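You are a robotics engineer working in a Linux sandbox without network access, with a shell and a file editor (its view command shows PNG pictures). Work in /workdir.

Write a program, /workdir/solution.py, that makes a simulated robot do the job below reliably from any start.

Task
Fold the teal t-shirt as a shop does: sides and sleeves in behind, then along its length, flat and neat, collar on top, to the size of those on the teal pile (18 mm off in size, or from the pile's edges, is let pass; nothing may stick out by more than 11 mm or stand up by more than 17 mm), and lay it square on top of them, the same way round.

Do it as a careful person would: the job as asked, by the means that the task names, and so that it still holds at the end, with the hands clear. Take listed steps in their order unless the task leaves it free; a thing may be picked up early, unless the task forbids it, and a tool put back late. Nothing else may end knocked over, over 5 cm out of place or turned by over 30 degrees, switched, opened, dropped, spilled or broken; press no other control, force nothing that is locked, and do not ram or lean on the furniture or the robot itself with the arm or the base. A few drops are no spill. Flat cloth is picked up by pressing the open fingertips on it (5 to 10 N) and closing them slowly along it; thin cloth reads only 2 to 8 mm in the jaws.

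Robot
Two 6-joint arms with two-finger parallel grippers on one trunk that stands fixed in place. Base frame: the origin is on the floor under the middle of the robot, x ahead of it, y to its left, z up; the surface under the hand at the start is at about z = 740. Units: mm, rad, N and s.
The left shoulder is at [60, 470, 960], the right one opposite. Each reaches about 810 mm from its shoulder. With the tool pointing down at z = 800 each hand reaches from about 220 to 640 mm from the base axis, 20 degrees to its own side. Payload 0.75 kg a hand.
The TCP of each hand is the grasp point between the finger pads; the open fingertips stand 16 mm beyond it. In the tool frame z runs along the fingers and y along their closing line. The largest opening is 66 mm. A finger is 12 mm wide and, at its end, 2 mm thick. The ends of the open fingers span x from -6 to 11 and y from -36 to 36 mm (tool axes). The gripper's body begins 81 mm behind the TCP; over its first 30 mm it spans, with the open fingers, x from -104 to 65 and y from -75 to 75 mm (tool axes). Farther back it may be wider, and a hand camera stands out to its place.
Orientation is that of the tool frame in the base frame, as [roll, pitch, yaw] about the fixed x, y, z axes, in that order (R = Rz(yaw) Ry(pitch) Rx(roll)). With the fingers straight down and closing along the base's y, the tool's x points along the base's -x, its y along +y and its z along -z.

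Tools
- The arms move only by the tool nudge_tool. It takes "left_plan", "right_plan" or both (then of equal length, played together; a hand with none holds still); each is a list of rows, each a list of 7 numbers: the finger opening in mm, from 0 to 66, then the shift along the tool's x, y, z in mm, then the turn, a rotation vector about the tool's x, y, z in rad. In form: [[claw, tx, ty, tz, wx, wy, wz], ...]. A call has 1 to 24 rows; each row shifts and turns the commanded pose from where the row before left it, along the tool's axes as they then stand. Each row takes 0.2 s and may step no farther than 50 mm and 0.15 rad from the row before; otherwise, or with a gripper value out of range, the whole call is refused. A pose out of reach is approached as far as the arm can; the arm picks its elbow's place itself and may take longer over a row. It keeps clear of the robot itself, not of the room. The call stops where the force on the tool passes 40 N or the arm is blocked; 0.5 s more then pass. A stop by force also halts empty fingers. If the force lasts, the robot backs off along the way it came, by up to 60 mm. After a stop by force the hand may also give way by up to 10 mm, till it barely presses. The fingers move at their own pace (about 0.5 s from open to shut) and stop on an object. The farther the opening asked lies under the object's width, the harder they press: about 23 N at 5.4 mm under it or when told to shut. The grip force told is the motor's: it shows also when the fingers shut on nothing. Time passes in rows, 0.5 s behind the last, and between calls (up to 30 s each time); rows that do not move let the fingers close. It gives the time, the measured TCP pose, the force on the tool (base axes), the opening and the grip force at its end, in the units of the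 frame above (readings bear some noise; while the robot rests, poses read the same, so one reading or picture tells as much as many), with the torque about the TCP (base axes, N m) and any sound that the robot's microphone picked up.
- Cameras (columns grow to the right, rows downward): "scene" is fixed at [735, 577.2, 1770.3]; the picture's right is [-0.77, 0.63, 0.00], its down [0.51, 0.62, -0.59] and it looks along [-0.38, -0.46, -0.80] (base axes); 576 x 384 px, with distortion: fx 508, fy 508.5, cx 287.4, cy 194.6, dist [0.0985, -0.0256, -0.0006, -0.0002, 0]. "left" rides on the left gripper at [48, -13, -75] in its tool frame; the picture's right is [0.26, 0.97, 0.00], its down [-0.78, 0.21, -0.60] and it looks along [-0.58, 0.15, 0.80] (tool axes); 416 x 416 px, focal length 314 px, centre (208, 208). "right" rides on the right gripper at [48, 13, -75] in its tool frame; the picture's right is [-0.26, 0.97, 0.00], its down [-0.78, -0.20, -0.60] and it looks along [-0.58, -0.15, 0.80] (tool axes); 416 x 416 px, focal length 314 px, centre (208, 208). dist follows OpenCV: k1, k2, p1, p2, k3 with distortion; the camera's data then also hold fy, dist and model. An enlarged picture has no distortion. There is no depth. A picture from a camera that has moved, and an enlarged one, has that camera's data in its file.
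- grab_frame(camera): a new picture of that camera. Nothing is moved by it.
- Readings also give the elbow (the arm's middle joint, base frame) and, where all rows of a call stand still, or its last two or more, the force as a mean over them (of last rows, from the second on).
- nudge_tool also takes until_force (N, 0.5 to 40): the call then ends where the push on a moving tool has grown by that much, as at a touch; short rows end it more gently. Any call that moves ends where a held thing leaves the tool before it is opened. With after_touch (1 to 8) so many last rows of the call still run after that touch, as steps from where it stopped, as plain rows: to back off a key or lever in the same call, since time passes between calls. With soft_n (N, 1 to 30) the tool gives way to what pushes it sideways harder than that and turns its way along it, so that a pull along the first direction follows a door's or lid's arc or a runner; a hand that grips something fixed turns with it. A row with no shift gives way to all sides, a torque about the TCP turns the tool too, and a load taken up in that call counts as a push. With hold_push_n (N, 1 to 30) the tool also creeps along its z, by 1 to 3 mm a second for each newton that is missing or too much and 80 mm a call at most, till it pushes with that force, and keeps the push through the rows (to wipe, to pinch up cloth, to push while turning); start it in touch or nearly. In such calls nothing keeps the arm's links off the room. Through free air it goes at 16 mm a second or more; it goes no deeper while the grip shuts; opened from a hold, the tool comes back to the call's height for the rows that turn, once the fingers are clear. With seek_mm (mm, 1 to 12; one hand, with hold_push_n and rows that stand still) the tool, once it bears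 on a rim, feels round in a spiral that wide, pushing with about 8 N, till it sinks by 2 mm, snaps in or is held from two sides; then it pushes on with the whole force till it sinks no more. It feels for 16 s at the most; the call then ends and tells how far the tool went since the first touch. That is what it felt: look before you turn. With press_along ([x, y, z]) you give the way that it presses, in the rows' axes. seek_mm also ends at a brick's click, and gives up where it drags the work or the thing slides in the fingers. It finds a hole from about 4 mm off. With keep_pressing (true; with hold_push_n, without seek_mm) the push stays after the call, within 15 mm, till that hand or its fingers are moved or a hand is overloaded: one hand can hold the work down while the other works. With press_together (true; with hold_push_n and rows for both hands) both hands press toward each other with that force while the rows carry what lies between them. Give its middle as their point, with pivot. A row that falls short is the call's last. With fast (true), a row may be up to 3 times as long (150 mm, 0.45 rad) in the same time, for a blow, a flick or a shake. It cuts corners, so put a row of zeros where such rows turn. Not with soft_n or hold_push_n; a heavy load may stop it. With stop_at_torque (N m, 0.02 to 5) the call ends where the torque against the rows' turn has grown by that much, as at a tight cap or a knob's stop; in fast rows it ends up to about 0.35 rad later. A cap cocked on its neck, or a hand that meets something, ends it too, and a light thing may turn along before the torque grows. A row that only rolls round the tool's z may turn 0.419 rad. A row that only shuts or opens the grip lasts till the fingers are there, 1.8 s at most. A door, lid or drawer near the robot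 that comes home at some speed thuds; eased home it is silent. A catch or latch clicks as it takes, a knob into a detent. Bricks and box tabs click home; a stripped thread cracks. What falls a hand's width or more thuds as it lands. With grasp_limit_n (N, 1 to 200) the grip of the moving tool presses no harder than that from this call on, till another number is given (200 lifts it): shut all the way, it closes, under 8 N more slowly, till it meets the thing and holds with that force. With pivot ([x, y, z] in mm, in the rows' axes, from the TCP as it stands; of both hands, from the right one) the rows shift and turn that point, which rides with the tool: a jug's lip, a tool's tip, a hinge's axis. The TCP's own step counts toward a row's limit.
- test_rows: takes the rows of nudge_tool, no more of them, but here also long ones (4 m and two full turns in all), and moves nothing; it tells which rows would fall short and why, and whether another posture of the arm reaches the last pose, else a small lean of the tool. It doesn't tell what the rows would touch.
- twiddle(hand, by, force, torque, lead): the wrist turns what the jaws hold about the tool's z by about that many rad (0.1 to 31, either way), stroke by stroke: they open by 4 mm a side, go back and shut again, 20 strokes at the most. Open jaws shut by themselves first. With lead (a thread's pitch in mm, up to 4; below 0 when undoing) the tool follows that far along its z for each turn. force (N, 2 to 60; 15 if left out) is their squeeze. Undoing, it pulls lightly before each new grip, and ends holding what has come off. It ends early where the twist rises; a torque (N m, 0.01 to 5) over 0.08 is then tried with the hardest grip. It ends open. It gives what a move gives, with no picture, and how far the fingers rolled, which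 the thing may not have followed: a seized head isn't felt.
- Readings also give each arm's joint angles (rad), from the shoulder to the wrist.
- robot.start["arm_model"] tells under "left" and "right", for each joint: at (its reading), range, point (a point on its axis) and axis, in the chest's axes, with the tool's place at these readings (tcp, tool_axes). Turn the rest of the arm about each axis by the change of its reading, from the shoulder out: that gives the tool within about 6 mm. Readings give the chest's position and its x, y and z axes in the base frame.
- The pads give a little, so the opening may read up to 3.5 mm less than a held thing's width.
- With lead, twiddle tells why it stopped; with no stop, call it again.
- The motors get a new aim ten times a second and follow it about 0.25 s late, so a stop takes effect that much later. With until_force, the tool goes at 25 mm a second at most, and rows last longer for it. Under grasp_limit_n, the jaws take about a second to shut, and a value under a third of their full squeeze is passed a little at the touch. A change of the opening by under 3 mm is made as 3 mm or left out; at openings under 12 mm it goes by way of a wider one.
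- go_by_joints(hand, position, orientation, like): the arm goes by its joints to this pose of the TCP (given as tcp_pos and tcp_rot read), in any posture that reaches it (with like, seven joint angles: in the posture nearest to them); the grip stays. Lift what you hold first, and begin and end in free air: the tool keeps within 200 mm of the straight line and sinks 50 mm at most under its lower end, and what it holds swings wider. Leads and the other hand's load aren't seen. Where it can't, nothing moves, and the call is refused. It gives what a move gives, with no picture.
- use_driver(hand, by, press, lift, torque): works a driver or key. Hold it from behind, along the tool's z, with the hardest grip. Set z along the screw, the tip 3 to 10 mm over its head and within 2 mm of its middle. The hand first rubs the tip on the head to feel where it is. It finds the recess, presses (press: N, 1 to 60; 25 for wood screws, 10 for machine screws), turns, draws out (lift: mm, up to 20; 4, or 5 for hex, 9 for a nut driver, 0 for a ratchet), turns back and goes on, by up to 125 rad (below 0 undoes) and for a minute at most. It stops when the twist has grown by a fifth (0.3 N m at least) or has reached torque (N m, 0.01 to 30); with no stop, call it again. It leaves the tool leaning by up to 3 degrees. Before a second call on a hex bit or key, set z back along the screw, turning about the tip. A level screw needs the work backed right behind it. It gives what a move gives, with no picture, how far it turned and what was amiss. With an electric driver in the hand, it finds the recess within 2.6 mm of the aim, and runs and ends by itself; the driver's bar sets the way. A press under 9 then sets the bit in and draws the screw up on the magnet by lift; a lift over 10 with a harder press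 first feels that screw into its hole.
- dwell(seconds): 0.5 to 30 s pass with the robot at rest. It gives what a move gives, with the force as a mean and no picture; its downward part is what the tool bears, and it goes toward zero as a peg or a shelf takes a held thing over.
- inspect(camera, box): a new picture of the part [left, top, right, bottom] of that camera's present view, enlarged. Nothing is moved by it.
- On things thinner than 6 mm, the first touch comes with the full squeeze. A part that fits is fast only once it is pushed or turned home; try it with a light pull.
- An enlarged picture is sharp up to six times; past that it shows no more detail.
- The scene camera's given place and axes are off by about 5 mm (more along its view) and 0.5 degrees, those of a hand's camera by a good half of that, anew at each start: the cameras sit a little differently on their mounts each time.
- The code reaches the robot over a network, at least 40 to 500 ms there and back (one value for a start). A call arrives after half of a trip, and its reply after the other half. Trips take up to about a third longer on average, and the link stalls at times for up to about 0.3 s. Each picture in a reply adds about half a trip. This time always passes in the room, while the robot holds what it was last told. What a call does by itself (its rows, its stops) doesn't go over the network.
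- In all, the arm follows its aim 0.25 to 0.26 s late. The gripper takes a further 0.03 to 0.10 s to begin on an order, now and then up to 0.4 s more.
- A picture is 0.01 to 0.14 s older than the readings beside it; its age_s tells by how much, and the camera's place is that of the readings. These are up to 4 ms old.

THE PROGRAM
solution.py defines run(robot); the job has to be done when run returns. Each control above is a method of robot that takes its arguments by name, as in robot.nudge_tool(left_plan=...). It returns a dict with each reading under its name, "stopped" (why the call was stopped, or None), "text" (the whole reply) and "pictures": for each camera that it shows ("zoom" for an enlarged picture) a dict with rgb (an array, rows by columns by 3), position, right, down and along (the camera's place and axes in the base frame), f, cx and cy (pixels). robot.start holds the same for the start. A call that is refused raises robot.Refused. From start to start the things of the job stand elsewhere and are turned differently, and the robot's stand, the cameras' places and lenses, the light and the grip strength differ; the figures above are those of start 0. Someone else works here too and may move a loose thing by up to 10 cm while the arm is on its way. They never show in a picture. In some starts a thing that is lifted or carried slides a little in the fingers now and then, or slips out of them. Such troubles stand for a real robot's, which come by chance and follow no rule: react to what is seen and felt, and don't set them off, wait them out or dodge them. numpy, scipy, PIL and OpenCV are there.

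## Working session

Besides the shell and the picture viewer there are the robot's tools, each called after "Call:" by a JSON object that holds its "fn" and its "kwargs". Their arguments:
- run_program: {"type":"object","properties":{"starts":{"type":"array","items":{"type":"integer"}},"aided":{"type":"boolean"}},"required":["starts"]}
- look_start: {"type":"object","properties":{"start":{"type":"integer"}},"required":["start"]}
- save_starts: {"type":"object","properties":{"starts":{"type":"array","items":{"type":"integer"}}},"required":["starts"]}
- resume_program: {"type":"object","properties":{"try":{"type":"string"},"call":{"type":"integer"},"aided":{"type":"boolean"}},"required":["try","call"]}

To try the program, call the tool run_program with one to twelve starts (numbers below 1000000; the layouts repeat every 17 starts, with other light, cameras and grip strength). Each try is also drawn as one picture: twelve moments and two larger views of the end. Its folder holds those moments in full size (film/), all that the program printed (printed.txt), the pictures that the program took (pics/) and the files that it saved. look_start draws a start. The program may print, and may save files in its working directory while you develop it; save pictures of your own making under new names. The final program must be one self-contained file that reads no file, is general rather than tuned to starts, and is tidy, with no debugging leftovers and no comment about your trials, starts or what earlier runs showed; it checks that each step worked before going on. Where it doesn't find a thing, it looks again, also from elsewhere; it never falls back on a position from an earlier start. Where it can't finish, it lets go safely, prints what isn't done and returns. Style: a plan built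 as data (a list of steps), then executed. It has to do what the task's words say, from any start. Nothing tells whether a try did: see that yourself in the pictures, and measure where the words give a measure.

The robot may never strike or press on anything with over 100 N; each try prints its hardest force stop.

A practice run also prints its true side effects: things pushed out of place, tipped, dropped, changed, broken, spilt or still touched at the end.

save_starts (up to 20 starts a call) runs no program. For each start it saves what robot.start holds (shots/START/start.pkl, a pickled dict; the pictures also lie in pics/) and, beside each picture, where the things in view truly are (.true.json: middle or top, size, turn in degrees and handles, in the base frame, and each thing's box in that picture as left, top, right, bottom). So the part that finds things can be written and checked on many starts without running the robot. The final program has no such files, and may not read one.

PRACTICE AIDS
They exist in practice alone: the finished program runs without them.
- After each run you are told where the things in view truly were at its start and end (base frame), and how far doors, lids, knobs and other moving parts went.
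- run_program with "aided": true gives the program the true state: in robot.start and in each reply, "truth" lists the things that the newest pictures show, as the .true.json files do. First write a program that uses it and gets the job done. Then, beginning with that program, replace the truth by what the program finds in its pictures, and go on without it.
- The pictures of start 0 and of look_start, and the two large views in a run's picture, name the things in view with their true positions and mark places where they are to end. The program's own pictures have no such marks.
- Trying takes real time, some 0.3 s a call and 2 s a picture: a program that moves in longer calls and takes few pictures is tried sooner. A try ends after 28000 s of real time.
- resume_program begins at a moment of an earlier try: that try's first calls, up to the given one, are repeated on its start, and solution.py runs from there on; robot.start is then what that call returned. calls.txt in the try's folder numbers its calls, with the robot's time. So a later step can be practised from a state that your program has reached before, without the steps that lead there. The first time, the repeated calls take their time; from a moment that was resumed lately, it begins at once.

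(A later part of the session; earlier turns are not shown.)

View /workdir/pics/m2.png

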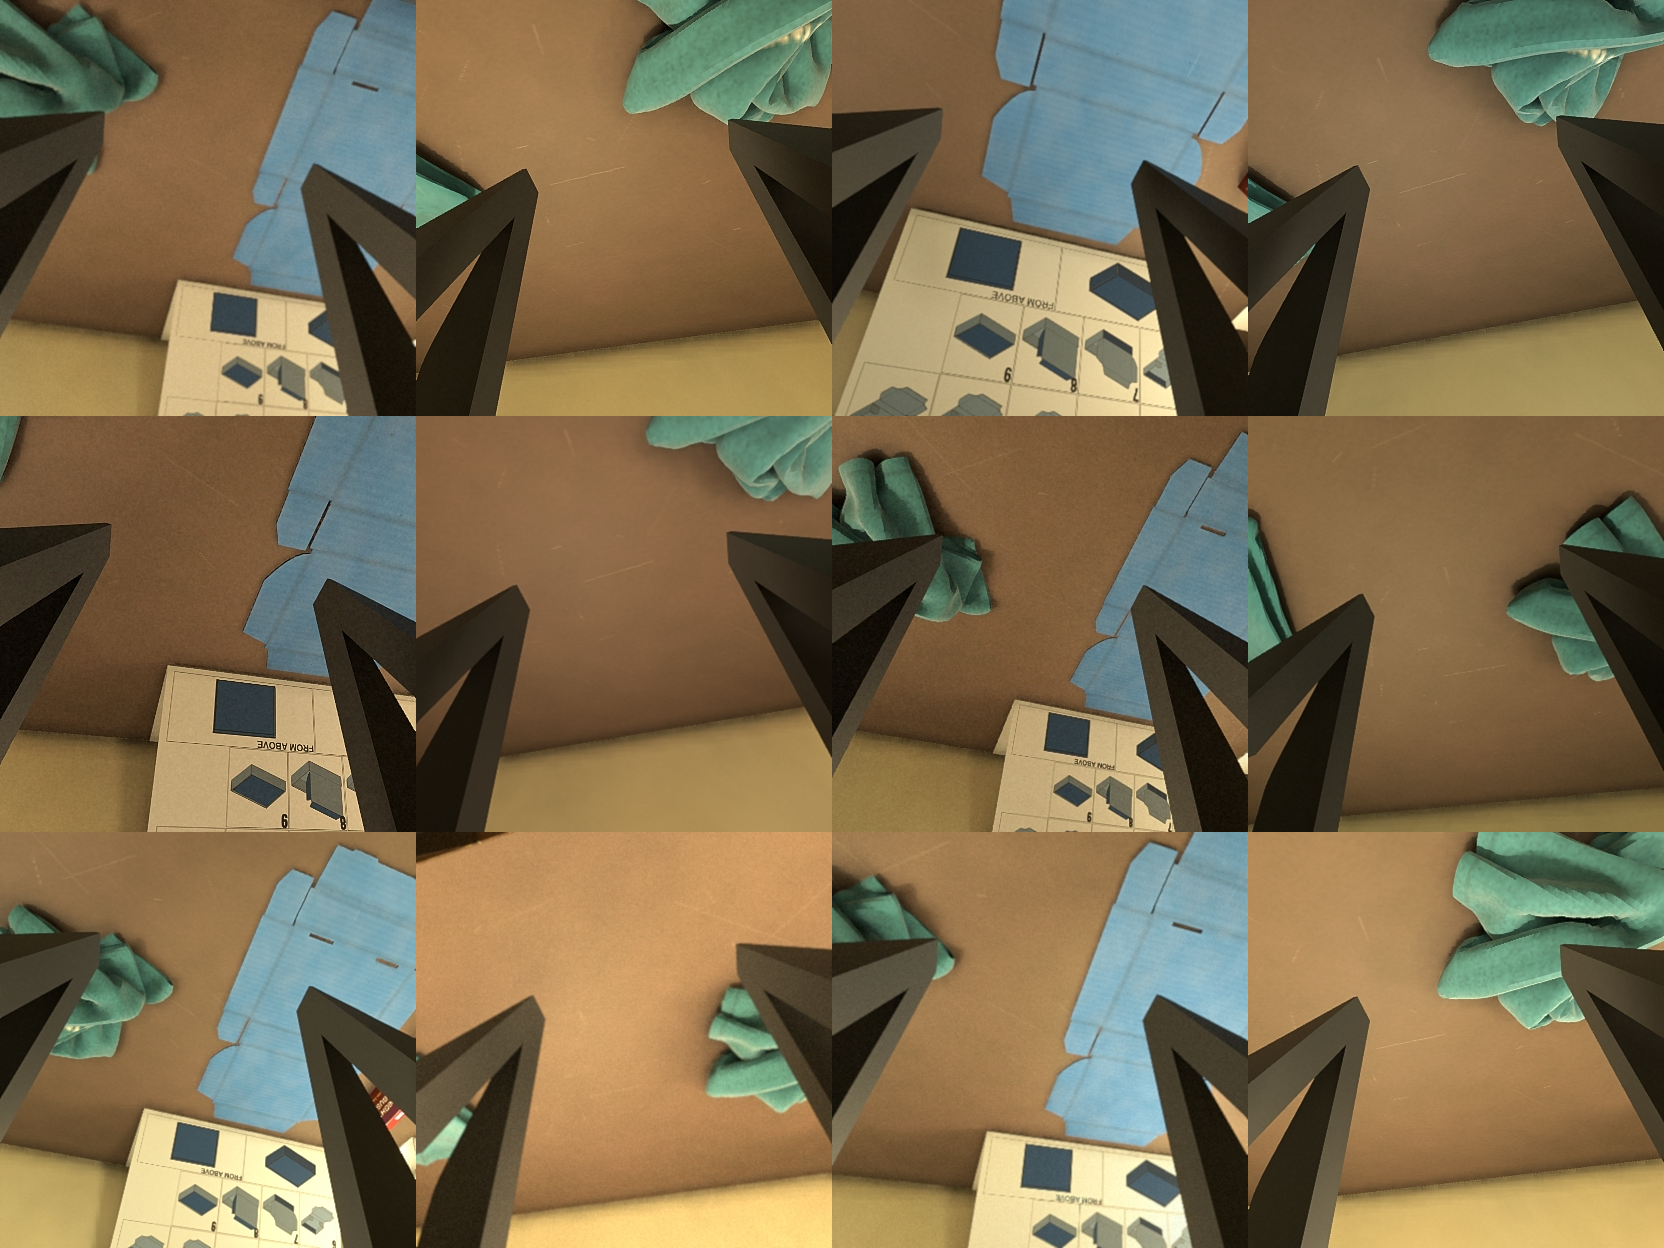

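```bash
cd /workdir; which gcc g++ cc clang tcc rustc go as ld; python3 -m pip list 2>/dev/null; ls runs runs/*; df -h . | tail -1
```

```text
runs:
002_start4

runs/002_start4:
pics
/dev/vda        252G  1.4G   80G   2% /which: no gcc in (/usr/local/sbin:/usr/local/bin:/usr/sbin:/usr/bin:/sbin:/bin)
which: no g++ in (/usr/local/sbin:/usr/local/bin:/usr/sbin:/usr/bin:/sbin:/bin)
which: no cc in (/usr/local/sbin:/usr/local/bin:/usr/sbin:/usr/bin:/sbin:/bin)
which: no clang in (/usr/local/sbin:/usr/local/bin:/usr/sbin:/usr/bin:/sbin:/bin)
which: no tcc in (/usr/local/sbin:/usr/local/bin:/usr/sbin:/usr/bin:/sbin:/bin)
which: no rustc in (/usr/local/sbin:/usr/local/bin:/usr/sbin:/usr/bin:/sbin:/bin)
which: no go in (/usr/local/sbin:/usr/local/bin:/usr/sbin:/usr/bin:/sbin:/bin)
which: no as in (/usr/local/sbin:/usr/local/bin:/usr/sbin:/usr/bin:/sbin:/bin)
which: no ld in (/usr/local/sbin:/usr/local/bin:/usr/sbin:/usr/bin:/sbin:/bin)
```

```bash
cd /workdir; cat > solution.py <<'EOF'
import numpy as np, time
from scipy.spatial.transform import Rotation as Rot
def R_of(rpy): return Rot.from_euler('xyz', rpy).as_matrix()
def down(yaw=0., pitch=0.):
    return Rot.from_euler('z', yaw).as_matrix() @ Rot.from_euler('y', pitch).as_matrix() @ np.diag([-1., 1, -1])
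def run(robot):
    s = robot.start
    cmd = {h: (np.array(s[h+'_tcp_pos']), R_of(s[h+'_tcp_rot'])) for h in ('left','right')}
    def move(tg, n=None, **kw):
        if n is None:
            n = 1
            for h,(p,R) in tg.items():
                n = max(n, int(np.ceil(np.linalg.norm(np.array(p)-cmd[h][0])/45)), int(np.ceil(Rot.from_matrix(cmd[h][1].T@R).magnitude()/0.14)))
        plans = {}
        for h,(p,R) in tg.items():
            p0,R0 = cmd[h]; w = Rot.from_matrix(R0.T@R).as_rotvec()/n; rows=[]; Rc=R0
            for i in range(n):
                rows.append([66., *(Rc.T@((np.array(p)-p0)/n)), *w]); Rc = Rc@Rot.from_rotvec(w).as_matrix()
            plans[h+'_plan']=[[float(v) for v in r] for r in rows]; cmd[h]=(np.array(p,float),R)
        t=time.time()
        r = robot.nudge_tool(**plans, **kw)
        print('real',round(time.time()-t,1),'sim',r['time_s'], r['stopped'], list(r['pictures']))
        for h in cmd:
            print(h, cmd[h][0].round(1), np.array(r[h+'_tcp_pos'])-cmd[h][0], np.degrees(Rot.from_matrix(R_of(r[h+'_tcp_rot'])@cmd[h][1].T).as_rotvec()).round(1), r[h+'_ft_force'])
        return r
    r = move({'left':([350,330,1100],down(0,0.3)), 'right':([380,-420,1050],down(0,0.5))})
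    print(r['text'])
    r = robot.grab_frame(camera='right'); print(r['text'], r.keys())
    r = robot.grab_frame(camera='scene')
    r = move({'left':([440,170,1000],down(0,0.5))})
    r = robot.grab_frame(camera='left')
    r = robot.inspect(camera='left', box=[60,0,360,300]); print(r['text'], {k:v for k,v in r['pictures']['zoom'].items() if k!='rgb'}, r['pictures']['zoom']['rgb'].shape)
    for i in range(3):
        r = move({'left':([440,170,1000],down(0,0.5))})
    r = robot.inspect(camera='scene', box=[190,220,320,350]); print(r['text'], {k:v for k,v in r['pictures']['zoom'].items() if k!='rgb'}, r['pictures']['zoom']['rgb'].shape)
    r = robot.inspect(camera='scene', box=[20,60,150,190])
    r = robot.test_rows(left_plan=[[66,0,0,-300,0,0,0],[66,0,0,-200,0,0,0]]); print(r)
    r = robot.dwell(seconds=5); print(r['text'])
EOF
```

```text
(no output)
```

Call:
{"fn": "run_program", "kwargs": {"starts": [0], "aided": true}}

```text
start 0: the program ran to its end; ended at 13 s after 13 calls; force stops 0; side effects: none; picture: runs/003_start0/film.png
truly, at the start (base frame, mm): teal t-shirt middle [481.0, 137.0, 766.0], its own corners (two of the hem, then the upper outer ends) [[422.0, 136.0, 746.0], [464.0, 170.0, 742.0], [478.0, 102.0, 741.0], [534.0, 273.0, 747.0]], the middle of its top edge [533.0, 158.0, 742.0], 20% lying open; blue card box right side middle [433.0, 361.0, 741.0], turned to 0.0 degrees (shut 90.0, open 0.0); blue card box right front ear middle [331.0, 361.0, 741.0], turned to -0.0 degrees (shut 90.0, open 0.0); blue card box right back ear middle [532.0, 361.0, 741.0], turned to 0.0 degrees (shut 90.0, open 0.0); blue card box middle [433.0, 480.0, 741.0], turned -90.0 degrees; blue card box front wall middle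 [334.0, 480.0, 741.0], turned to -0.0 degrees (shut 90.0, open 0.0); blue card box wall top middle [308.0, 480.0, 741.0], turned to -0.0 degrees (shut 90.0, open 0.0); blue card box inner wall middle [283.0, 480.0, 741.0], turned to 0.0 degrees (shut 90.0, open 0.0); blue card box back wall middle [532.0, 480.0, 741.0], turned to -0.0 degrees (shut 90.0, open 0.0); blue card box right lid wing middle [629.0, 371.0, 741.0], turned to 0.0 degrees (shut 90.0, open 0.0); blue card box left side middle [433.0, 599.0, 741.0], turned to 0.0 degrees (shut 90.0, open 0.0); blue card box lid middle [626.0, 480.0, 741.0], turned to 0.0 degrees (shut 90.0, open 0.0); blue card box left front ear middle [331.0, 599.0, 741.0], turned to -0.0 degrees (shut 90.0, open 0.0); blue card box left back ear middle [532.0, 599.0, 741.0], turned to 0.0 degrees (shut 90.0, open 0.0)
truly, at the end (base frame, mm): teal t-shirt middle [481.0, 137.0, 766.0], its own corners (two of the hem, then the upper outer ends) [[422.0, 136.0, 746.0], [464.0, 170.0, 742.0], [478.0, 102.0, 741.0], [534.0, 273.0, 747.0]], the middle of its top edge [533.0, 158.0, 742.0], 20% lying open; blue card box right side middle [433.0, 361.0, 741.0], turned to 0.0 degrees (shut 90.0, open 0.0); blue card box right back ear middle [532.0, 361.0, 741.0], turned to 0.0 degrees (shut 90.0, open 0.0); blue card box right front ear middle [331.0, 361.0, 741.0], turned to -0.0 degrees (shut 90.0, open 0.0); folded teal t-shirt middle [532.0, -530.0, 771.0], turned -99.0 degrees; folded teal t-shirt middle [541.0, -535.0, 750.0], turned -101.0 degrees; blue card box right lid wing middle [629.0, 371.0, 741.0], turned to 0.0 degrees (shut 90.0, open 0.0); blue card box middle [433.0, 480.0, 741.0], turned -90.0 degrees; blue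 card box back wall middle [532.0, 480.0, 741.0], turned to -0.0 degrees (shut 90.0, open 0.0); blue card box front wall middle [334.0, 480.0, 741.0], turned to -0.0 degrees (shut 90.0, open 0.0); blue card box wall top middle [308.0, 480.0, 741.0], turned to -0.0 degrees (shut 90.0, open 0.0); blue card box inner wall middle [283.0, 480.0, 741.0], turned to 0.0 degrees (shut 90.0, open 0.0); blue card box lid middle [626.0, 480.0, 741.0], turned to 0.0 degrees (shut 90.0, open 0.0)
truly, parts that move: blue card box right side turns from 90 (shut) to 0 (open) degrees: 0 at the start, 0 to 0 on the way, 0 at the end; blue card box right front ear turns from 90 (shut) to 0 (open) degrees: -0 at the start, -0 to -0 on the way, -0 at the end; blue card box right back ear turns from 90 (shut) to 0 (open) degrees: 0 at the start, 0 to 0 on the way, 0 at the end; blue card box front wall turns from 90 (shut) to 0 (open) degrees: -0 at the start, -0 to -0 on the way, -0 at the end; blue card box wall top turns from 90 (shut) to 0 (open) degrees: -0 at the start, -0 to -0 on the way, -0 at the end; blue card box inner wall turns from 90 (shut) to 0 (open) degrees: 0 at the start, 0 to 0 on the way, 0 at the end; blue card box back wall turns from 90 (shut) to 0 (open) degrees: -0 at the start, -0 to -0 on the way, -0 at the end; blue card box right lid wing turns from 90 (shut) to 0 (open) degrees: 0 at the start, 0 to 0 on the way, 0 at the end
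t': [360.0, 360.0, 741.0], 'now': -0.0, 'shut_open': [90.0, 0.0]}, {'name': 'folded teal t-shirt', 'centre': [532.0, -530.0, 771.0], 'size': [215.0, 244.0, 21.0], 'yaw': -99.0, 'tilt': 0, 'foot_top_z': [761.0, 781.0]}, {'name': 'folded teal t-shirt', 'centre': [541.0, -535.0, 750.0], 'size': [215.0, 244.0, 21.0], 'yaw': -101.0, 'tilt': 0, 'foot_top_z': [738.0, 762.0]}, {'name': 'blue card box right lid wing', 'centre': [629.0, 371.0, 741.0], 'handles': [[639.0, 359.0, 741.0]], 'moves': 'turns', 'axis': [-1.0, 0.0, 0.0], 'pivot': [626.0, 388.0, 741.0], 'now': 0.0, 'shut_open': [90.0, 0.0]}, {'name': 'blue card box', 'centre': [433.0, 480.0, 741.0], 'size': [193.0, 153.0, 3.0], 'yaw': -90.0, 'tilt': 0, 'foot_top_z': [740.0, 743.0]}, {'name': 'blue card box back wall', 'centre': [532.0, 480.0, 741.0], 'moves': 'turns', 'axis': [0.0, -1.0, 0.0], 'pivot': [510.0, 480.0, 741.0], 'now': -0.0, 'shut_open': [90.0, 0.0]}, {'name': 'blue card box front wall', 'centre': [334.0, 480.0, 741.0], 'moves': 'turns', 'axis': [0.0, 1.0, 0.0], 'pivot': [357.0, 480.0, 741.0], 'now': -0.0, 'shut_open': [90.0, 0.0]}, {'name': 'blue card box wall top', 'centre': [308.0, 480.0, 741.0], 'moves': 'turns', 'axis': [0.0, 1.0, 0.0], 'pivot': [312.0, 480.0, 741.0], 'now': -0.0, 'shut_open': [90.0, 0.0]}, {'name': 'blue card box inner wall', 'centre': [283.0, 480.0, 741.0], 'handles': [[268.0, 480.0, 741.0]], 'moves': 'turns', 'axis': [0.0, 1.0, 0.0], 'pivot': [305.0, 480.0, 741.0], 'now': 0.0, 'shut_open': [90.0, 0.0]}, {'name': 'blue card box lid', 'centre': [626.0, 480.0, 741.0], 'moves': 'turns', 'axis': [0.0, -1.0, 0.0], 'pivot': [555.0, 480.0, 741.0], 'now': 0.0, 'shut_open': [90.0, 0.0]}], 'pictures': {}}
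time_s: 13.1
left_tcp_pos: [442.2, 168.1, 998.1]
left_tcp_rot: [-3.121, -0.464, -3.138]
left_ft_force: [-5.1, 2.7, -2.8]
left_mean force: [-6.39, 3.52, -3.54]
left_wrist_torque: [-0.46, -0.67, 0.24]
left_finger_gap: 66.0
left_gripper_force: 0.0
left_joint angles: [0.562, 0.846, 0.0, 0.517, 0.314, 2.147, 0.693]
left_elbow: [283.0, 329.0, 1113.9]
right_tcp_pos: [377.4, -418.6, 1050.0]
right_tcp_rot: [3.122, -0.499, -3.136]
right_ft_force: [-0.8, -0.3, -0.5]
right_mean force: [-1.7, 0.05, -0.58]
right_wrist_torque: [-0.01, -0.01, -0.02]
right_finger_gap: 66.0
right_gripper_force: 0.0
right_joint angles: [0.115, 0.195, 0.0, 1.435, 0.08, 2.007, 0.131]
right_elbow: [175.9, -457.1, 1242.9]
chest position: [0.2, -0.0, 960.0]
chest axes: [[1.0, 0.0, 0.0], [0.0, 1.0, 0.0], [0.0, 0.0, 1.0]]
```

```bash
cd /workdir; cut -c1-400 runs/003_start0/printed.txt | head -150; ls -R runs/003_start0; cat runs/003_start0/calls.txt | cut -c1-200
```

```text
real 2.4 sim 2.4 None []
left [ 350.  330. 1100.] [-1.2 -1.1  0.2] [ 0.1 -0.  -0.4] [-2.9, 1.4, -2.1]
right [ 380. -420. 1050.] [-3.7  2.  -0.8] [ 0.8  0.1 -0.5] [-3.2, -0.5, -1.2]
time_s: 2.4
left_tcp_pos: [348.8, 328.9, 1100.2]
left_tcp_rot: [3.14, -0.3, 3.135]
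left_ft_force: [-2.9, 1.4, -2.1]
left_wrist_torque: [0.0, -0.03, 0.01]
left_finger_gap: 66.0
left_gripper_force: 0.1
left_joint angles: [0.387, 0.061, 0.0, 1.393, 0.119, 1.967, 0.41]
left_elbow: [132.2, 440.9, 1256.1]
right_tcp_pos: [376.3, -418.0, 1049.2]
right_tcp_rot: [3.126, -0.501, 3.141]
right_ft_force: [-3.2, -0.5, -1.2]
right_wrist_torque: [0.03, 0.0, -0.05]
right_finger_gap: 66.0
right_gripper_force: 0.1
right_joint angles: [0.117, 0.192, 0.0, 1.44, 0.08, 2.005, 0.136]
right_elbow: [174.9, -455.9, 1243.0]
left joints allow a turn about the tool's z of: [3.316, -2.618]
right joints allow a turn about the tool's z of: [2.793, -3.142]
chest position: [0.2, -0.0, 960.0]
chest axes: [[1.0, 0.0, 0.0], [0.0, 1.0, 0.0], [0.0, 0.0, 1.0]]
taken dict_keys(['stopped', 'text', 'taken', 'truth', 'pictures'])
real 1.9 sim 4.3 None []
left [ 440.  170. 1000.] [-0.7  1.1 -2.5] [-0.5 -1.4  0.4] [-7.3, 2.8, -4.7]
right [ 380. -420. 1050.] [-3.3  1.8 -0.4] [ 1.   0.1 -0.2] [-3.1, -0.3, -1.5]
1.39 times; it has an f, cx and cy of its own {'position': array([ 432.1,  157.6, 1084.5]), 'right': array([-0.2395,  0.9658,  0.0997]), 'down': array([0.9596, 0.2199, 0.1755]), 'along': array([ 0.1476,  0.1377, -0.9794]), 'f': 436.1, 'cx': 205.2, 'cy': 288.4, 'age_s': 0.037} (416, 416, 3)
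real 0.9 sim 5.4 None []
left [ 440.  170. 1000.] [ 1.8 -1.5 -2. ] [-1.  -1.9  0.7] [-7.5, 4.8, -4.7]
right [ 380. -420. 1050.] [-3.2  1.8 -0.3] [ 1.  -0.1 -0.2] [-3.5, 0.7, -1.1]
real 1.0 sim 6.2 None []
left [ 440.  170. 1000.] [ 1.9 -1.5 -2. ] [-1.  -1.9  0.8] [-7.7, 4.1, -3.9]
right [ 380. -420. 1050.] [-3.1  1.6 -0.2] [ 1.  -0.1 -0.2] [-2.1, -0.2, -1.2]
real 0.8 sim 7.0 None []
left [ 440.  170. 1000.] [ 1.9 -1.6 -1.9] [-1.  -1.9  0.8] [-7.9, 4.5, -4.4]
right [ 380. -420. 1050.] [-3.   1.6 -0.1] [ 1.  -0.1 -0.2] [-2.0, 0.7, -1.0]
2.99 times; it has an f, cx and cy of its own {'position': array([ 735. ,  577.2, 1770.3]), 'right': array([-0.774 ,  0.6332,  0.    ]), 'down': array([ 0.509 ,  0.6222, -0.5948]), 'along': array([-0.3766, -0.4603, -0.8039]), 'f': 1517.0, 'cx': 384.1, 'cy': -75.7, 'age_s': 0.025} (384, 576, 3)
{'stopped': None, 'text': 'left hand would fall short: row 1, 2 (row 1: joint 5 at its end (1 is at the shoulder); short by 302.0 mm and 0.0 rad; no clear posture reaches the last pose from here)', 'left hand would fall short': 'row 1, 2 (row 1: joint 5 at its end (1 is at the shoulder); short by 302.0 mm and 0.0 rad; no clear posture reaches the last pose from here)', 'truth': [{'name': 'teal t-s
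time_s: 13.1
left_tcp_pos: [442.2, 168.1, 998.1]
left_tcp_rot: [-3.121, -0.464, -3.138]
left_ft_force: [-5.1, 2.7, -2.8]
left_mean force: [-6.39, 3.52, -3.54]
left_wrist_torque: [-0.46, -0.67, 0.24]
left_finger_gap: 66.0
left_gripper_force: 0.0
left_joint angles: [0.562, 0.846, 0.0, 0.517, 0.314, 2.147, 0.693]
left_elbow: [283.0, 329.0, 1113.9]
right_tcp_pos: [377.4, -418.6, 1050.0]
right_tcp_rot: [3.122, -0.499, -3.136]
right_ft_force: [-0.8, -0.3, -0.5]
right_mean force: [-1.7, 0.05, -0.58]
right_wrist_torque: [-0.01, -0.01, -0.02]
right_finger_gap: 66.0
right_gripper_force: 0.0
right_joint angles: [0.115, 0.195, 0.0, 1.435, 0.08, 2.007, 0.131]
right_elbow: [175.9, -457.1, 1242.9]
chest position: [0.2, -0.0, 960.0]
chest axes: [[1.0, 0.0, 0.0], [0.0, 1.0, 0.0], [0.0, 0.0, 1.0]]
runs/003_start0:
calls.txt
film
film.png
pics
printed.txt
solution.py

runs/003_start0/film:
00_0s.png
01_0s.png
02_3s.png
03_3s.png
04_3s.png
05_3s.png
06_13s.png
07_13s.png
08_13s.png
09_13s.png
10_13s.png
11_13s.png

runs/003_start0/pics:
000_left.json
000_left.png
000_right.json
000_right.png
000_scene.json
000_scene.png
002_right.json
002_right.png
003_scene.json
003_scene.png
005_left.json
005_left.png
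006_zoom.json
006_zoom.png
010_zoom.json
010_zoom.png
011_zoom.json
011_zoom.png
1 2.4 s nudge_tool
2 2.5 s grab_frame
3 2.6 s grab_frame
4 4.3 s nudge_tool
5 4.4 s grab_frame
6 4.5 s inspect
7 5.4 s nudge_tool
8 6.2 s nudge_tool
9 7.0 s nudge_tool
10 7.1 s inspect
11 7.3 s inspect
12 7.5 s test_rows
13 13.1 s dwell
```

View /workdir/runs/003_start0/film.png

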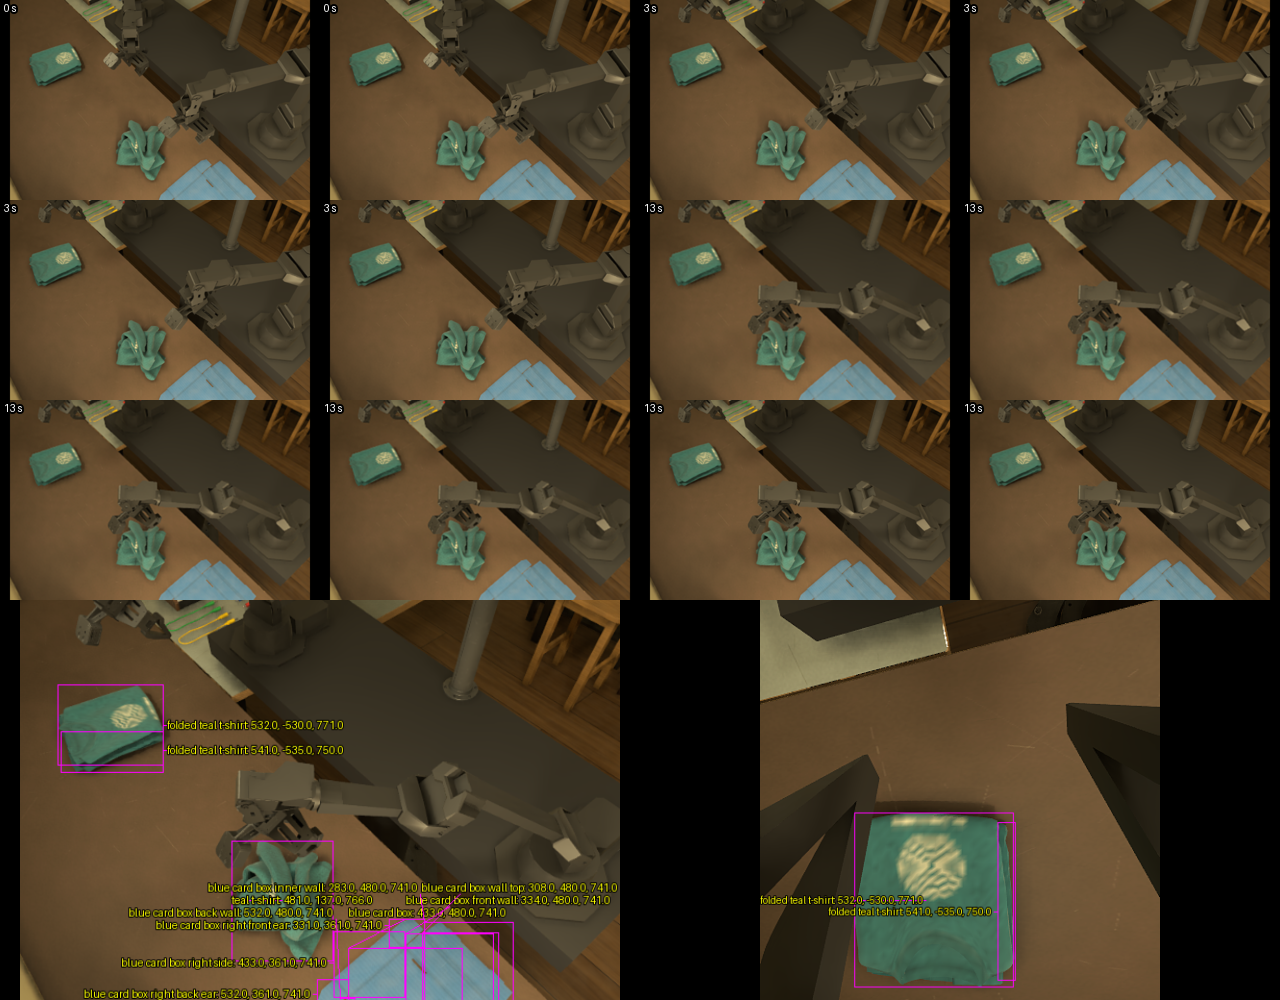

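```bash
cd /workdir; cat > mont.py <<'EOF'
import sys, glob, os
from PIL import Image, ImageDraw
def mont(files, out, cols=3, h=520):
    ims=[Image.open(f).convert('RGB') for f in files]
    ims=[i.resize((int(i.width*h/i.height),h),Image.LANCZOS) for i in ims]
    w=max(i.width for i in ims); rows=(len(ims)+cols-1)//cols
    M=Image.new('RGB',(w*min(cols,len(ims)),h*rows))
    for k,(i,f) in enumerate(zip(ims,files)):
        ImageDraw.Draw(i).text((3,3),os.path.basename(f),fill=(255,255,0))
        M.paste(i,(w*(k%cols),h*(k//cols)))
    M.save(out)
if __name__=='__main__':
    mont(sys.argv[4:],sys.argv[1],int(sys.argv[2]),int(sys.argv[3]))
EOF
P=runs/003_start0/pics; python3 mont.py pics/v.png 2 600 $P/002_right.png $P/005_left.png $P/010_zoom.png $P/011_zoom.png
```

```text
(no output)
```

View /workdir/pics/v.png

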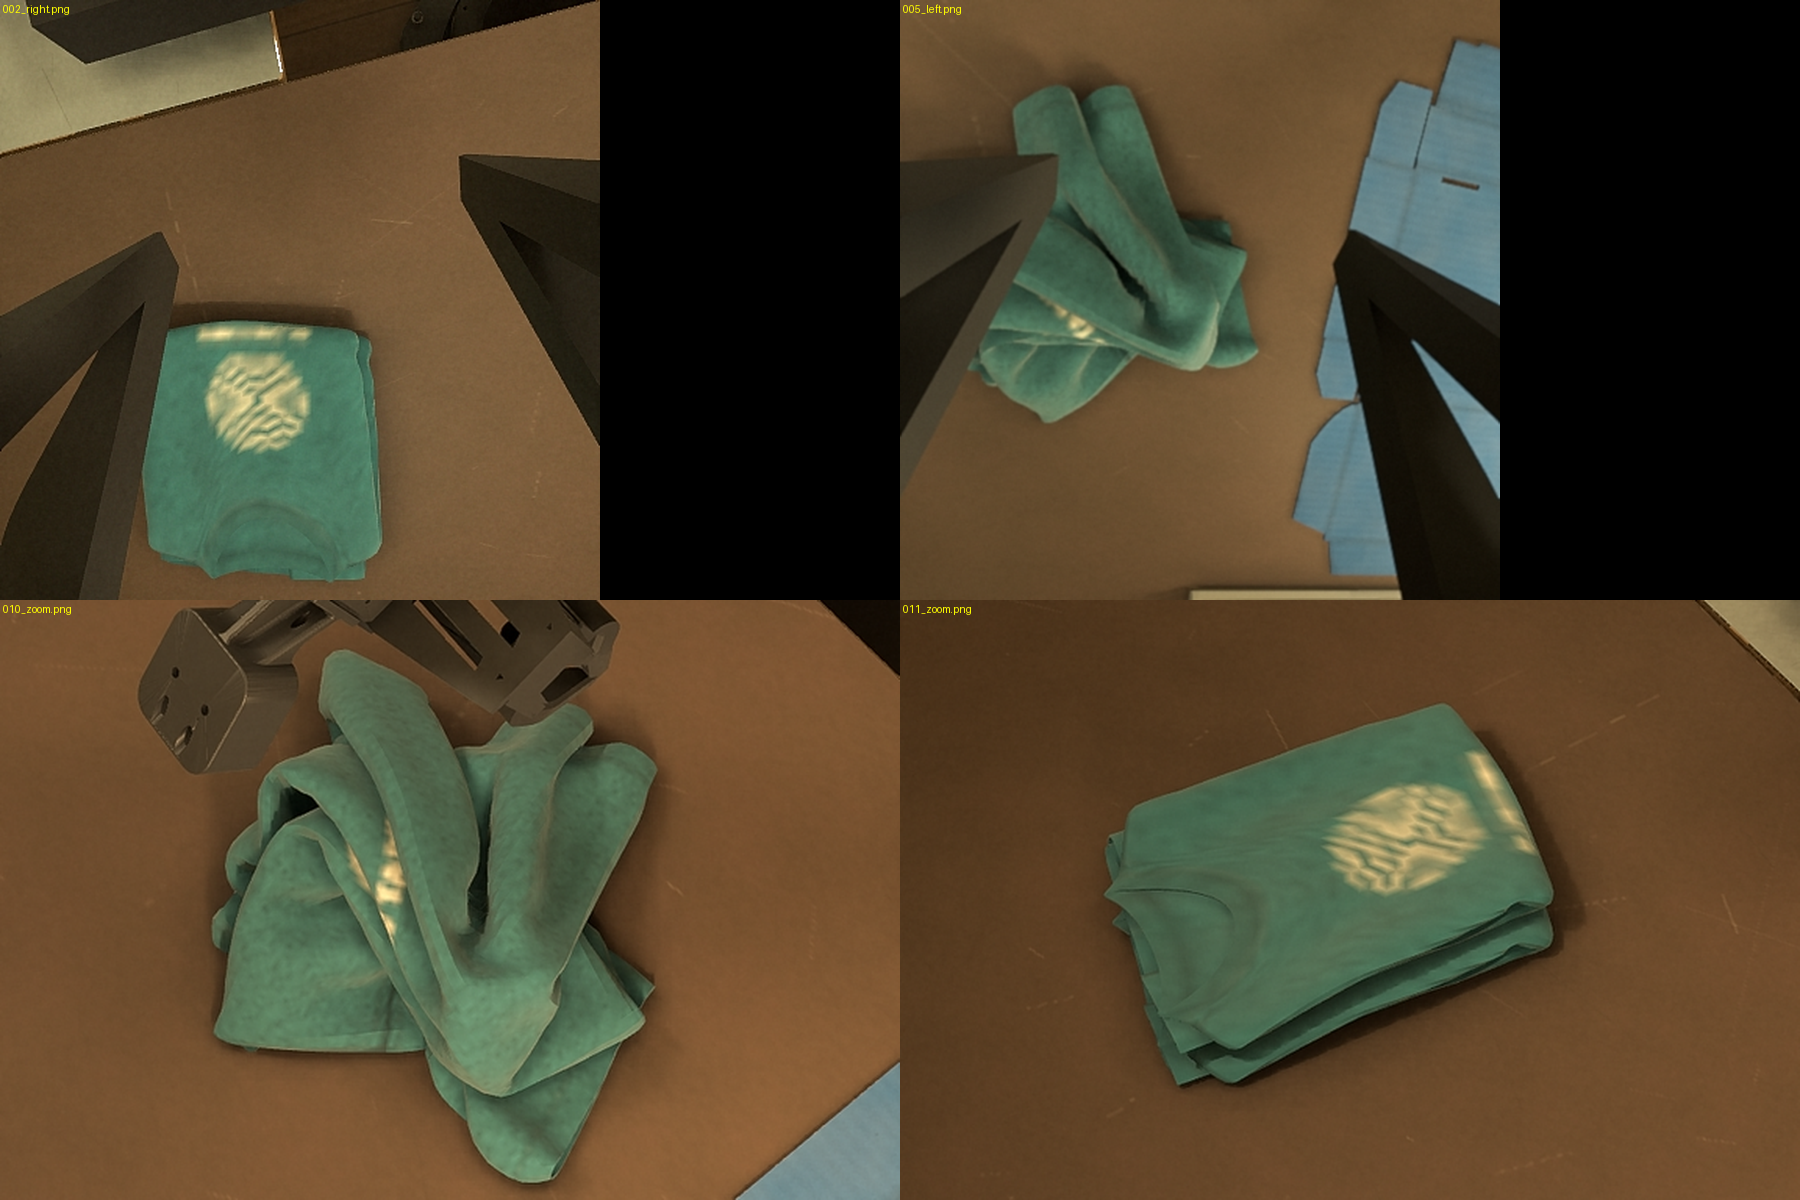

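```bash
cd /workdir; mkdir -p dev; cat > dev/lib0.py <<'EOF'
import numpy as np, cv2, time, pickle
from scipy.spatial.transform import Rotation as Rot
HANDS=('left','right')
SH={'left':np.array([60.,470,960]),'right':np.array([60.,-470,960])}
def R_of(rpy): return Rot.from_euler('xyz', rpy).as_matrix()
def unit(v):
    v=np.asarray(v,float); return v/np.linalg.norm(v)
def frame(z,y):
    z=unit(z); y=np.asarray(y,float); y=unit(y-z*(y@z)); return np.column_stack([np.cross(y,z),y,z])
def rz(a): return Rot.from_euler('z',a).as_matrix()
def hdir(a): return np.array([np.cos(a),np.sin(a),0.])
def az(h,p): return np.arctan2(p[1]-SH[h][1],p[0]-SH[h][0])
def tilted(h,p,tilt,roll=0.):
    """tool leaning outward by tilt in the arm's plane, rolled about its z"""
    a=az(h,p); z=hdir(a)*np.sin(tilt)+np.array([0,0,-np.cos(tilt)])
    return frame(z,hdir(a+np.pi/2))@rz(roll)
def down(yaw=0., pitch=0.):
    return rz(yaw) @ Rot.from_euler('y', pitch).as_matrix() @ np.diag([-1., 1, -1])
class Bot:
    def __init__(s,robot):
        s.r=robot; st=robot.start; s.last=st
        s.cmd={h:(np.array(st[h+'_tcp_pos'],float),R_of(st[h+'_tcp_rot'])) for h in HANDS}
        s.gap={h:(66. if st[h+'_finger_gap']>15 else 0.) for h in HANDS}
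        s.log=[]
    def pos(s,h): return np.array(s.last[h+'_tcp_pos'],float)
    def rot(s,h): return R_of(s.last[h+'_tcp_rot'])
    def report(s,tag,hs):
        r=s.last
        print(tag,'t',r['time_s'],r['stopped'] or '',*[f"| {h[0]} {s.pos(h).round(0)} err {(s.pos(h)-s.cmd[h][0]).round(1)} {np.degrees(Rot.from_matrix(s.rot(h)@s.cmd[h][1].T).magnitude()):.1f}d F {r[h+'_ft_force']} gap {r[h+'_finger_gap']} gf {r[h+'_gripper_force']}" for h in hs])
    def play(s,paths,tag='',**kw):
        """paths: hand -> list of (pos,R,gap), one per row"""
        n=len(next(iter(paths.values())))
        for i0 in range(0,n,24):
            plans={}
            for h,pp in paths.items():
                p0,R0=s.cmd[h]; rows=[]
                for p,R,g in pp[i0:i0+24]:
                    rows.append([float(g),*map(float,R0.T@(p-p0)),*map(float,Rot.from_matrix(R0.T@R).as_rotvec())]); p0,R0=np.array(p,float),R
                plans[h+'_plan']=rows; s.cmd[h]=(p0,R0); s.gap[h]=g
            s.last=s.r.nudge_tool(**plans,**kw)
            if s.last['stopped']: break
        s.report(tag,paths); return s.last
    def move(s,tg,step=40,turn=0.14,n=None,tag='move',**kw):
        """tg: hand -> (pos,R or None,gap or None)"""
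        T={}
        for h,t in tg.items():
            t=list(t)+[None]*3
            T[h]=(s.cmd[h][0] if t[0] is None else np.array(t[0],float), s.cmd[h][1] if t[1] is None else t[1], s.gap[h] if t[2] is None else t[2])
        if n is None:
            n=max(max(1,int(np.ceil(np.linalg.norm(p-s.cmd[h][0])/step)),int(np.ceil(Rot.from_matrix(s.cmd[h][1].T@R).magnitude()/turn))) for h,(p,R,g) in T.items())
        paths={}
        for h,(p,R,g) in T.items():
            p0,R0=s.cmd[h]; w=Rot.from_matrix(R0.T@R).as_rotvec(); g0=s.gap[h]
            paths[h]=[(p0+(p-p0)*k/n,R0@Rot.from_rotvec(w*k/n).as_matrix(),g0+(g-g0)*k/n) for k in range(1,n+1)]
        return s.play(paths,tag,**kw)
    def goto(s,h,p,R):
        s.last=s.r.go_by_joints(hand=h,position=[float(v) for v in p],orientation=[float(v) for v in Rot.from_matrix(R).as_euler('xyz')])
        s.cmd[h]=(np.array(p,float),R); s.report('goto',[h])
    def sync(s,h): s.cmd[h]=(s.pos(h),s.cmd[h][1])
    def pic(s,cam,box=None):
        r=s.r.grab_frame(camera=cam) if box is None else s.r.inspect(camera=cam,box=box)
        p=r['pictures'][cam if box is None else 'zoom']
        s.truth=r.get('truth'); return p
    def shirt(s,r=None):
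        r=r or s.last
        for t in r.get('truth',[]):
            if t['name']=='teal t-shirt': return t
    def tell(s):
        r=s.r.grab_frame(camera='scene'); t=s.shirt(r)
        print('  TRUTH',t and {k:t[k] for k in ('own_corners','neck','lies_open','top_z') if k in t}); return t
    def pinch(s,h,p,R,width=40,force=7,zt=742):
        p=np.array(p,float); z=R[:,2]
        tip=np.array([p[0],p[1],zt])
        s.move({h:(tip-z*(16+70),R,width)},tag='over')
        s.move({h:(tip-z*(16+8),R,width)},step=20,tag='near')
        s.move({h:(None,None,width)},n=4,hold_push_n=force,tag='press')
        s.move({h:(None,None,0)},n=10,hold_push_n=force,tag='close')
        s.sync(h)
EOF
cat > dev/e1.py <<'EOF'
def run(robot):
    b=Bot(robot); t=b.shirt()
    c=np.array(t['own_corners'][3]); ctr=np.array(t['centre'])
    d=unit((c-ctr)*[1,1,0]); p=c-d*20
    R=frame([0,0,-1],np.cross([0,0,1],d)*np.sign(d[0]))
    b.move({'right':([300,-330,1000],down(0.6,0))})
    b.pinch('left',p,R,width=50)
    b.pic('left'); b.tell()
    b.move({'left':(b.pos('left')+[0,0,150],)},step=30)
    b.pic('left'); b.tell()
    q=[470,120,1400]
    b.move({'left':(q,tilted('left',q,1.3))},step=40)
    b.move({'left':(q,)},n=5)
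    b.tell(); b.pic('right')
    q=[280,-330,1050]
    b.move({'right':(q,frame([0.15,0.45,-0.6],[-1,0.4,0]))})
    b.pic('right')
EOF
cat > mk.sh <<'EOF'
#!/bin/bash
cd /workdir; cat "$@" > solution.py; python3 -m py_compile solution.py && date
EOF
chmod +x mk.sh; ./mk.sh dev/lib0.py dev/e1.py
```

```text
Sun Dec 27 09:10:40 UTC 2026
```

Call:
{"fn": "run_program", "kwargs": {"starts": [0], "aided": true}}

```text
start 0: the program ran to its end; ended at 22 s after 16 calls; force stops 0; side effects: merch tee is still touched; picture: runs/004_start0/film.png
truly, at the start (base frame, mm): teal t-shirt middle [481.0, 137.0, 766.0], its own corners (two of the hem, then the upper outer ends) [[422.0, 136.0, 746.0], [464.0, 170.0, 742.0], [478.0, 102.0, 741.0], [534.0, 273.0, 747.0]], the middle of its top edge [533.0, 158.0, 742.0], 20% lying open; blue card box right side middle [433.0, 361.0, 741.0], turned to 0.0 degrees (shut 90.0, open 0.0); blue card box right front ear middle [331.0, 361.0, 741.0], turned to -0.0 degrees (shut 90.0, open 0.0); blue card box right back ear middle [532.0, 361.0, 741.0], turned to 0.0 degrees (shut 90.0, open 0.0); blue card box middle [433.0, 480.0, 741.0], turned -90.0 degrees; blue card box front wall middle [334.0, 480.0, 741.0], turned to -0.0 degrees (shut 90.0, open 0.0); blue card box wall top middle [308.0, 480.0, 741.0], turned to -0.0 degrees (shut 90.0, open 0.0); blue card box inner wall middle [283.0, 480.0, 741.0], turned to 0.0 degrees (shut 90.0, open 0.0); blue card box back wall middle [532.0, 480.0, 741.0], turned to -0.0 degrees (shut 90.0, open 0.0); blue card box right lid wing middle [629.0, 371.0, 741.0], turned to 0.0 degrees (shut 90.0, open 0.0); blue card box left side middle [433.0, 599.0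, 741.0], turned to 0.0 degrees (shut 90.0, open 0.0); blue card box lid middle [626.0, 480.0, 741.0], turned to 0.0 degrees (shut 90.0, open 0.0); blue card box left front ear middle [331.0, 599.0, 741.0], turned to -0.0 degrees (shut 90.0, open 0.0); blue card box left back ear middle [532.0, 599.0, 741.0], turned to 0.0 degrees (shut 90.0, open 0.0)
truly, at the end (base frame, mm): teal t-shirt middle [469.0, 112.0, 1074.0], its own corners (two of the hem, then the upper outer ends) [[454.0, 117.0, 983.0], [518.0, 88.0, 819.0], [421.0, 107.0, 868.0], [473.0, 102.0, 1394.0]], the middle of its top edge [489.0, 31.0, 1127.0], 13% lying open; folded teal t-shirt middle [532.0, -530.0, 771.0], turned -99.0 degrees; folded teal t-shirt middle [541.0, -535.0, 750.0], turned -101.0 degrees
truly, parts that move: blue card box right side turns from 90 (shut) to 0 (open) degrees: 0 at the start, 0 to 0 on the way, 0 at the end; blue card box right front ear turns from 90 (shut) to 0 (open) degrees: -0 at the start, -0 to -0 on the way, -0 at the end; blue card box right back ear turns from 90 (shut) to 0 (open) degrees: 0 at the start, 0 to 0 on the way, 0 at the end; blue card box front wall turns from 90 (shut) to 0 (open) degrees: -0 at the start, -0 to -0 on the way, -0 at the end; blue card box wall top turns from 90 (shut) to 0 (open) degrees: -0 at the start, -0 to -0 on the way, -0 at the end; blue card box inner wall turns from 90 (shut) to 0 (open) degrees: 0 at the start, 0 to 0 on the way, 0 at the end; blue card box back wall turns from 90 (shut) to 0 (open) degrees: -0 at the start, -0 to -0 on the way, -0 at the end; blue card box right lid wing turns from 90 (shut) to 0 (open) degrees: 0 at the start, 0 to 0 on the way, 0 at the end
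move t 2.2  | r [ 301. -327. 1002.] err [0.7 2.8 2. ] 0.6d F [2.6, 0.7, 1.2] gap 66.0 gf 0.0
over t 4.6  | l [524. 257. 827.] err [-2.3  2.3 -0.9] 0.6d F [-4.2, 2.1, 0.4] gap 49.9 gf 0.1
near t 6.0  | l [530. 254. 772.] err [ 3.4 -0.8  5.5] 0.8d F [1.3, 0.1, 0.5] gap 49.9 gf 0.1
press t 7.4  | l [530. 254. 759.] err [ 3.5 -0.9 -6.9] 0.8d F [0.0, 0.7, 2.7] gap 50.2 gf 0.0
close t 12.0  | l [529. 253. 759.] err [ 2.4 -1.  -7.1] 0.4d F [-2.5, 1.2, 7.5] gap 2.9 gf 22.9
  TRUTH {'own_corners': [[422.0, 136.0, 745.0], [464.0, 170.0, 742.0], [478.0, 102.0, 741.0], [541.0, 269.0, 754.0]], 'neck': [533.0, 158.0, 742.0], 'lies_open': 0.2, 'top_z': 820.0}
move t 13.9  | l [524. 253. 885.] err [ -5.2  -0.1 -23.5] 1.8d F [0.3, -0.1, -1.3] gap 2.9 gf 23.1
  TRUTH {'own_corners': [[422.0, 137.0, 745.0], [464.0, 170.0, 742.0], [478.0, 102.0, 741.0], [536.0, 270.0, 881.0]], 'neck': [524.0, 169.0, 743.0], 'lies_open': 0.21, 'top_z': 888.0}
move t 18.1  | l [ 461.  117. 1387.] err [ -8.9  -3.4 -12.9] 0.7d F [-2.9, 3.1, -5.0] gap 2.9 gf 23.0
move t 19.7  | l [ 461.  116. 1388.] err [ -8.7  -3.8 -12.2] 0.7d F [-3.5, 2.8, -6.2] gap 2.9 gf 23.0
  TRUTH {'own_corners': [[454.0, 107.0, 982.0], [531.0, 90.0, 819.0], [418.0, 82.0, 870.0], [473.0, 102.0, 1394.0]], 'neck': [501.0, 32.0, 1128.0], 'lies_open': 0.13, 'top_z': 1394.0}
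move t 22.0  | r [ 279. -333. 1050.] err [-0.6 -3.1  0.5] 0.6d F [1.8, 0.6, 0.6] gap 66.0 gf 0.1
```

```bash
cd /workdir; R=$(ls -d runs/* | tail -1); cat $R/printed.txt; ls $R/pics/*.png; python3 mont.py pics/v.png 3 400 $(ls $R/pics/*.png | tail -n +4)
```

```text
move t 2.2  | r [ 301. -327. 1002.] err [0.7 2.8 2. ] 0.6d F [2.6, 0.7, 1.2] gap 66.0 gf 0.0
over t 4.6  | l [524. 257. 827.] err [-2.3  2.3 -0.9] 0.6d F [-4.2, 2.1, 0.4] gap 49.9 gf 0.1
near t 6.0  | l [530. 254. 772.] err [ 3.4 -0.8  5.5] 0.8d F [1.3, 0.1, 0.5] gap 49.9 gf 0.1
press t 7.4  | l [530. 254. 759.] err [ 3.5 -0.9 -6.9] 0.8d F [0.0, 0.7, 2.7] gap 50.2 gf 0.0
close t 12.0  | l [529. 253. 759.] err [ 2.4 -1.  -7.1] 0.4d F [-2.5, 1.2, 7.5] gap 2.9 gf 22.9
  TRUTH {'own_corners': [[422.0, 136.0, 745.0], [464.0, 170.0, 742.0], [478.0, 102.0, 741.0], [541.0, 269.0, 754.0]], 'neck': [533.0, 158.0, 742.0], 'lies_open': 0.2, 'top_z': 820.0}
move t 13.9  | l [524. 253. 885.] err [ -5.2  -0.1 -23.5] 1.8d F [0.3, -0.1, -1.3] gap 2.9 gf 23.1
  TRUTH {'own_corners': [[422.0, 137.0, 745.0], [464.0, 170.0, 742.0], [478.0, 102.0, 741.0], [536.0, 270.0, 881.0]], 'neck': [524.0, 169.0, 743.0], 'lies_open': 0.21, 'top_z': 888.0}
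move t 18.1  | l [ 461.  117. 1387.] err [ -8.9  -3.4 -12.9] 0.7d F [-2.9, 3.1, -5.0] gap 2.9 gf 23.0
move t 19.7  | l [ 461.  116. 1388.] err [ -8.7  -3.8 -12.2] 0.7d F [-3.5, 2.8, -6.2] gap 2.9 gf 23.0
  TRUTH {'own_corners': [[454.0, 107.0, 982.0], [531.0, 90.0, 819.0], [418.0, 82.0, 870.0], [473.0, 102.0, 1394.0]], 'neck': [501.0, 32.0, 1128.0], 'lies_open': 0.13, 'top_z': 1394.0}
move t 22.0  | r [ 279. -333. 1050.] err [-0.6 -3.1  0.5] 0.6d F [1.8, 0.6, 0.6] gap 66.0 gf 0.1
runs/004_start0/pics/000_left.png
runs/004_start0/pics/000_right.png
runs/004_start0/pics/000_scene.png
runs/004_start0/pics/008_left.png
runs/004_start0/pics/009_scene.png
runs/004_start0/pics/011_left.png
runs/004_start0/pics/012_scene.png
runs/004_start0/pics/016_scene.png
runs/004_start0/pics/017_right.png
runs/004_start0/pics/019_right.png
```

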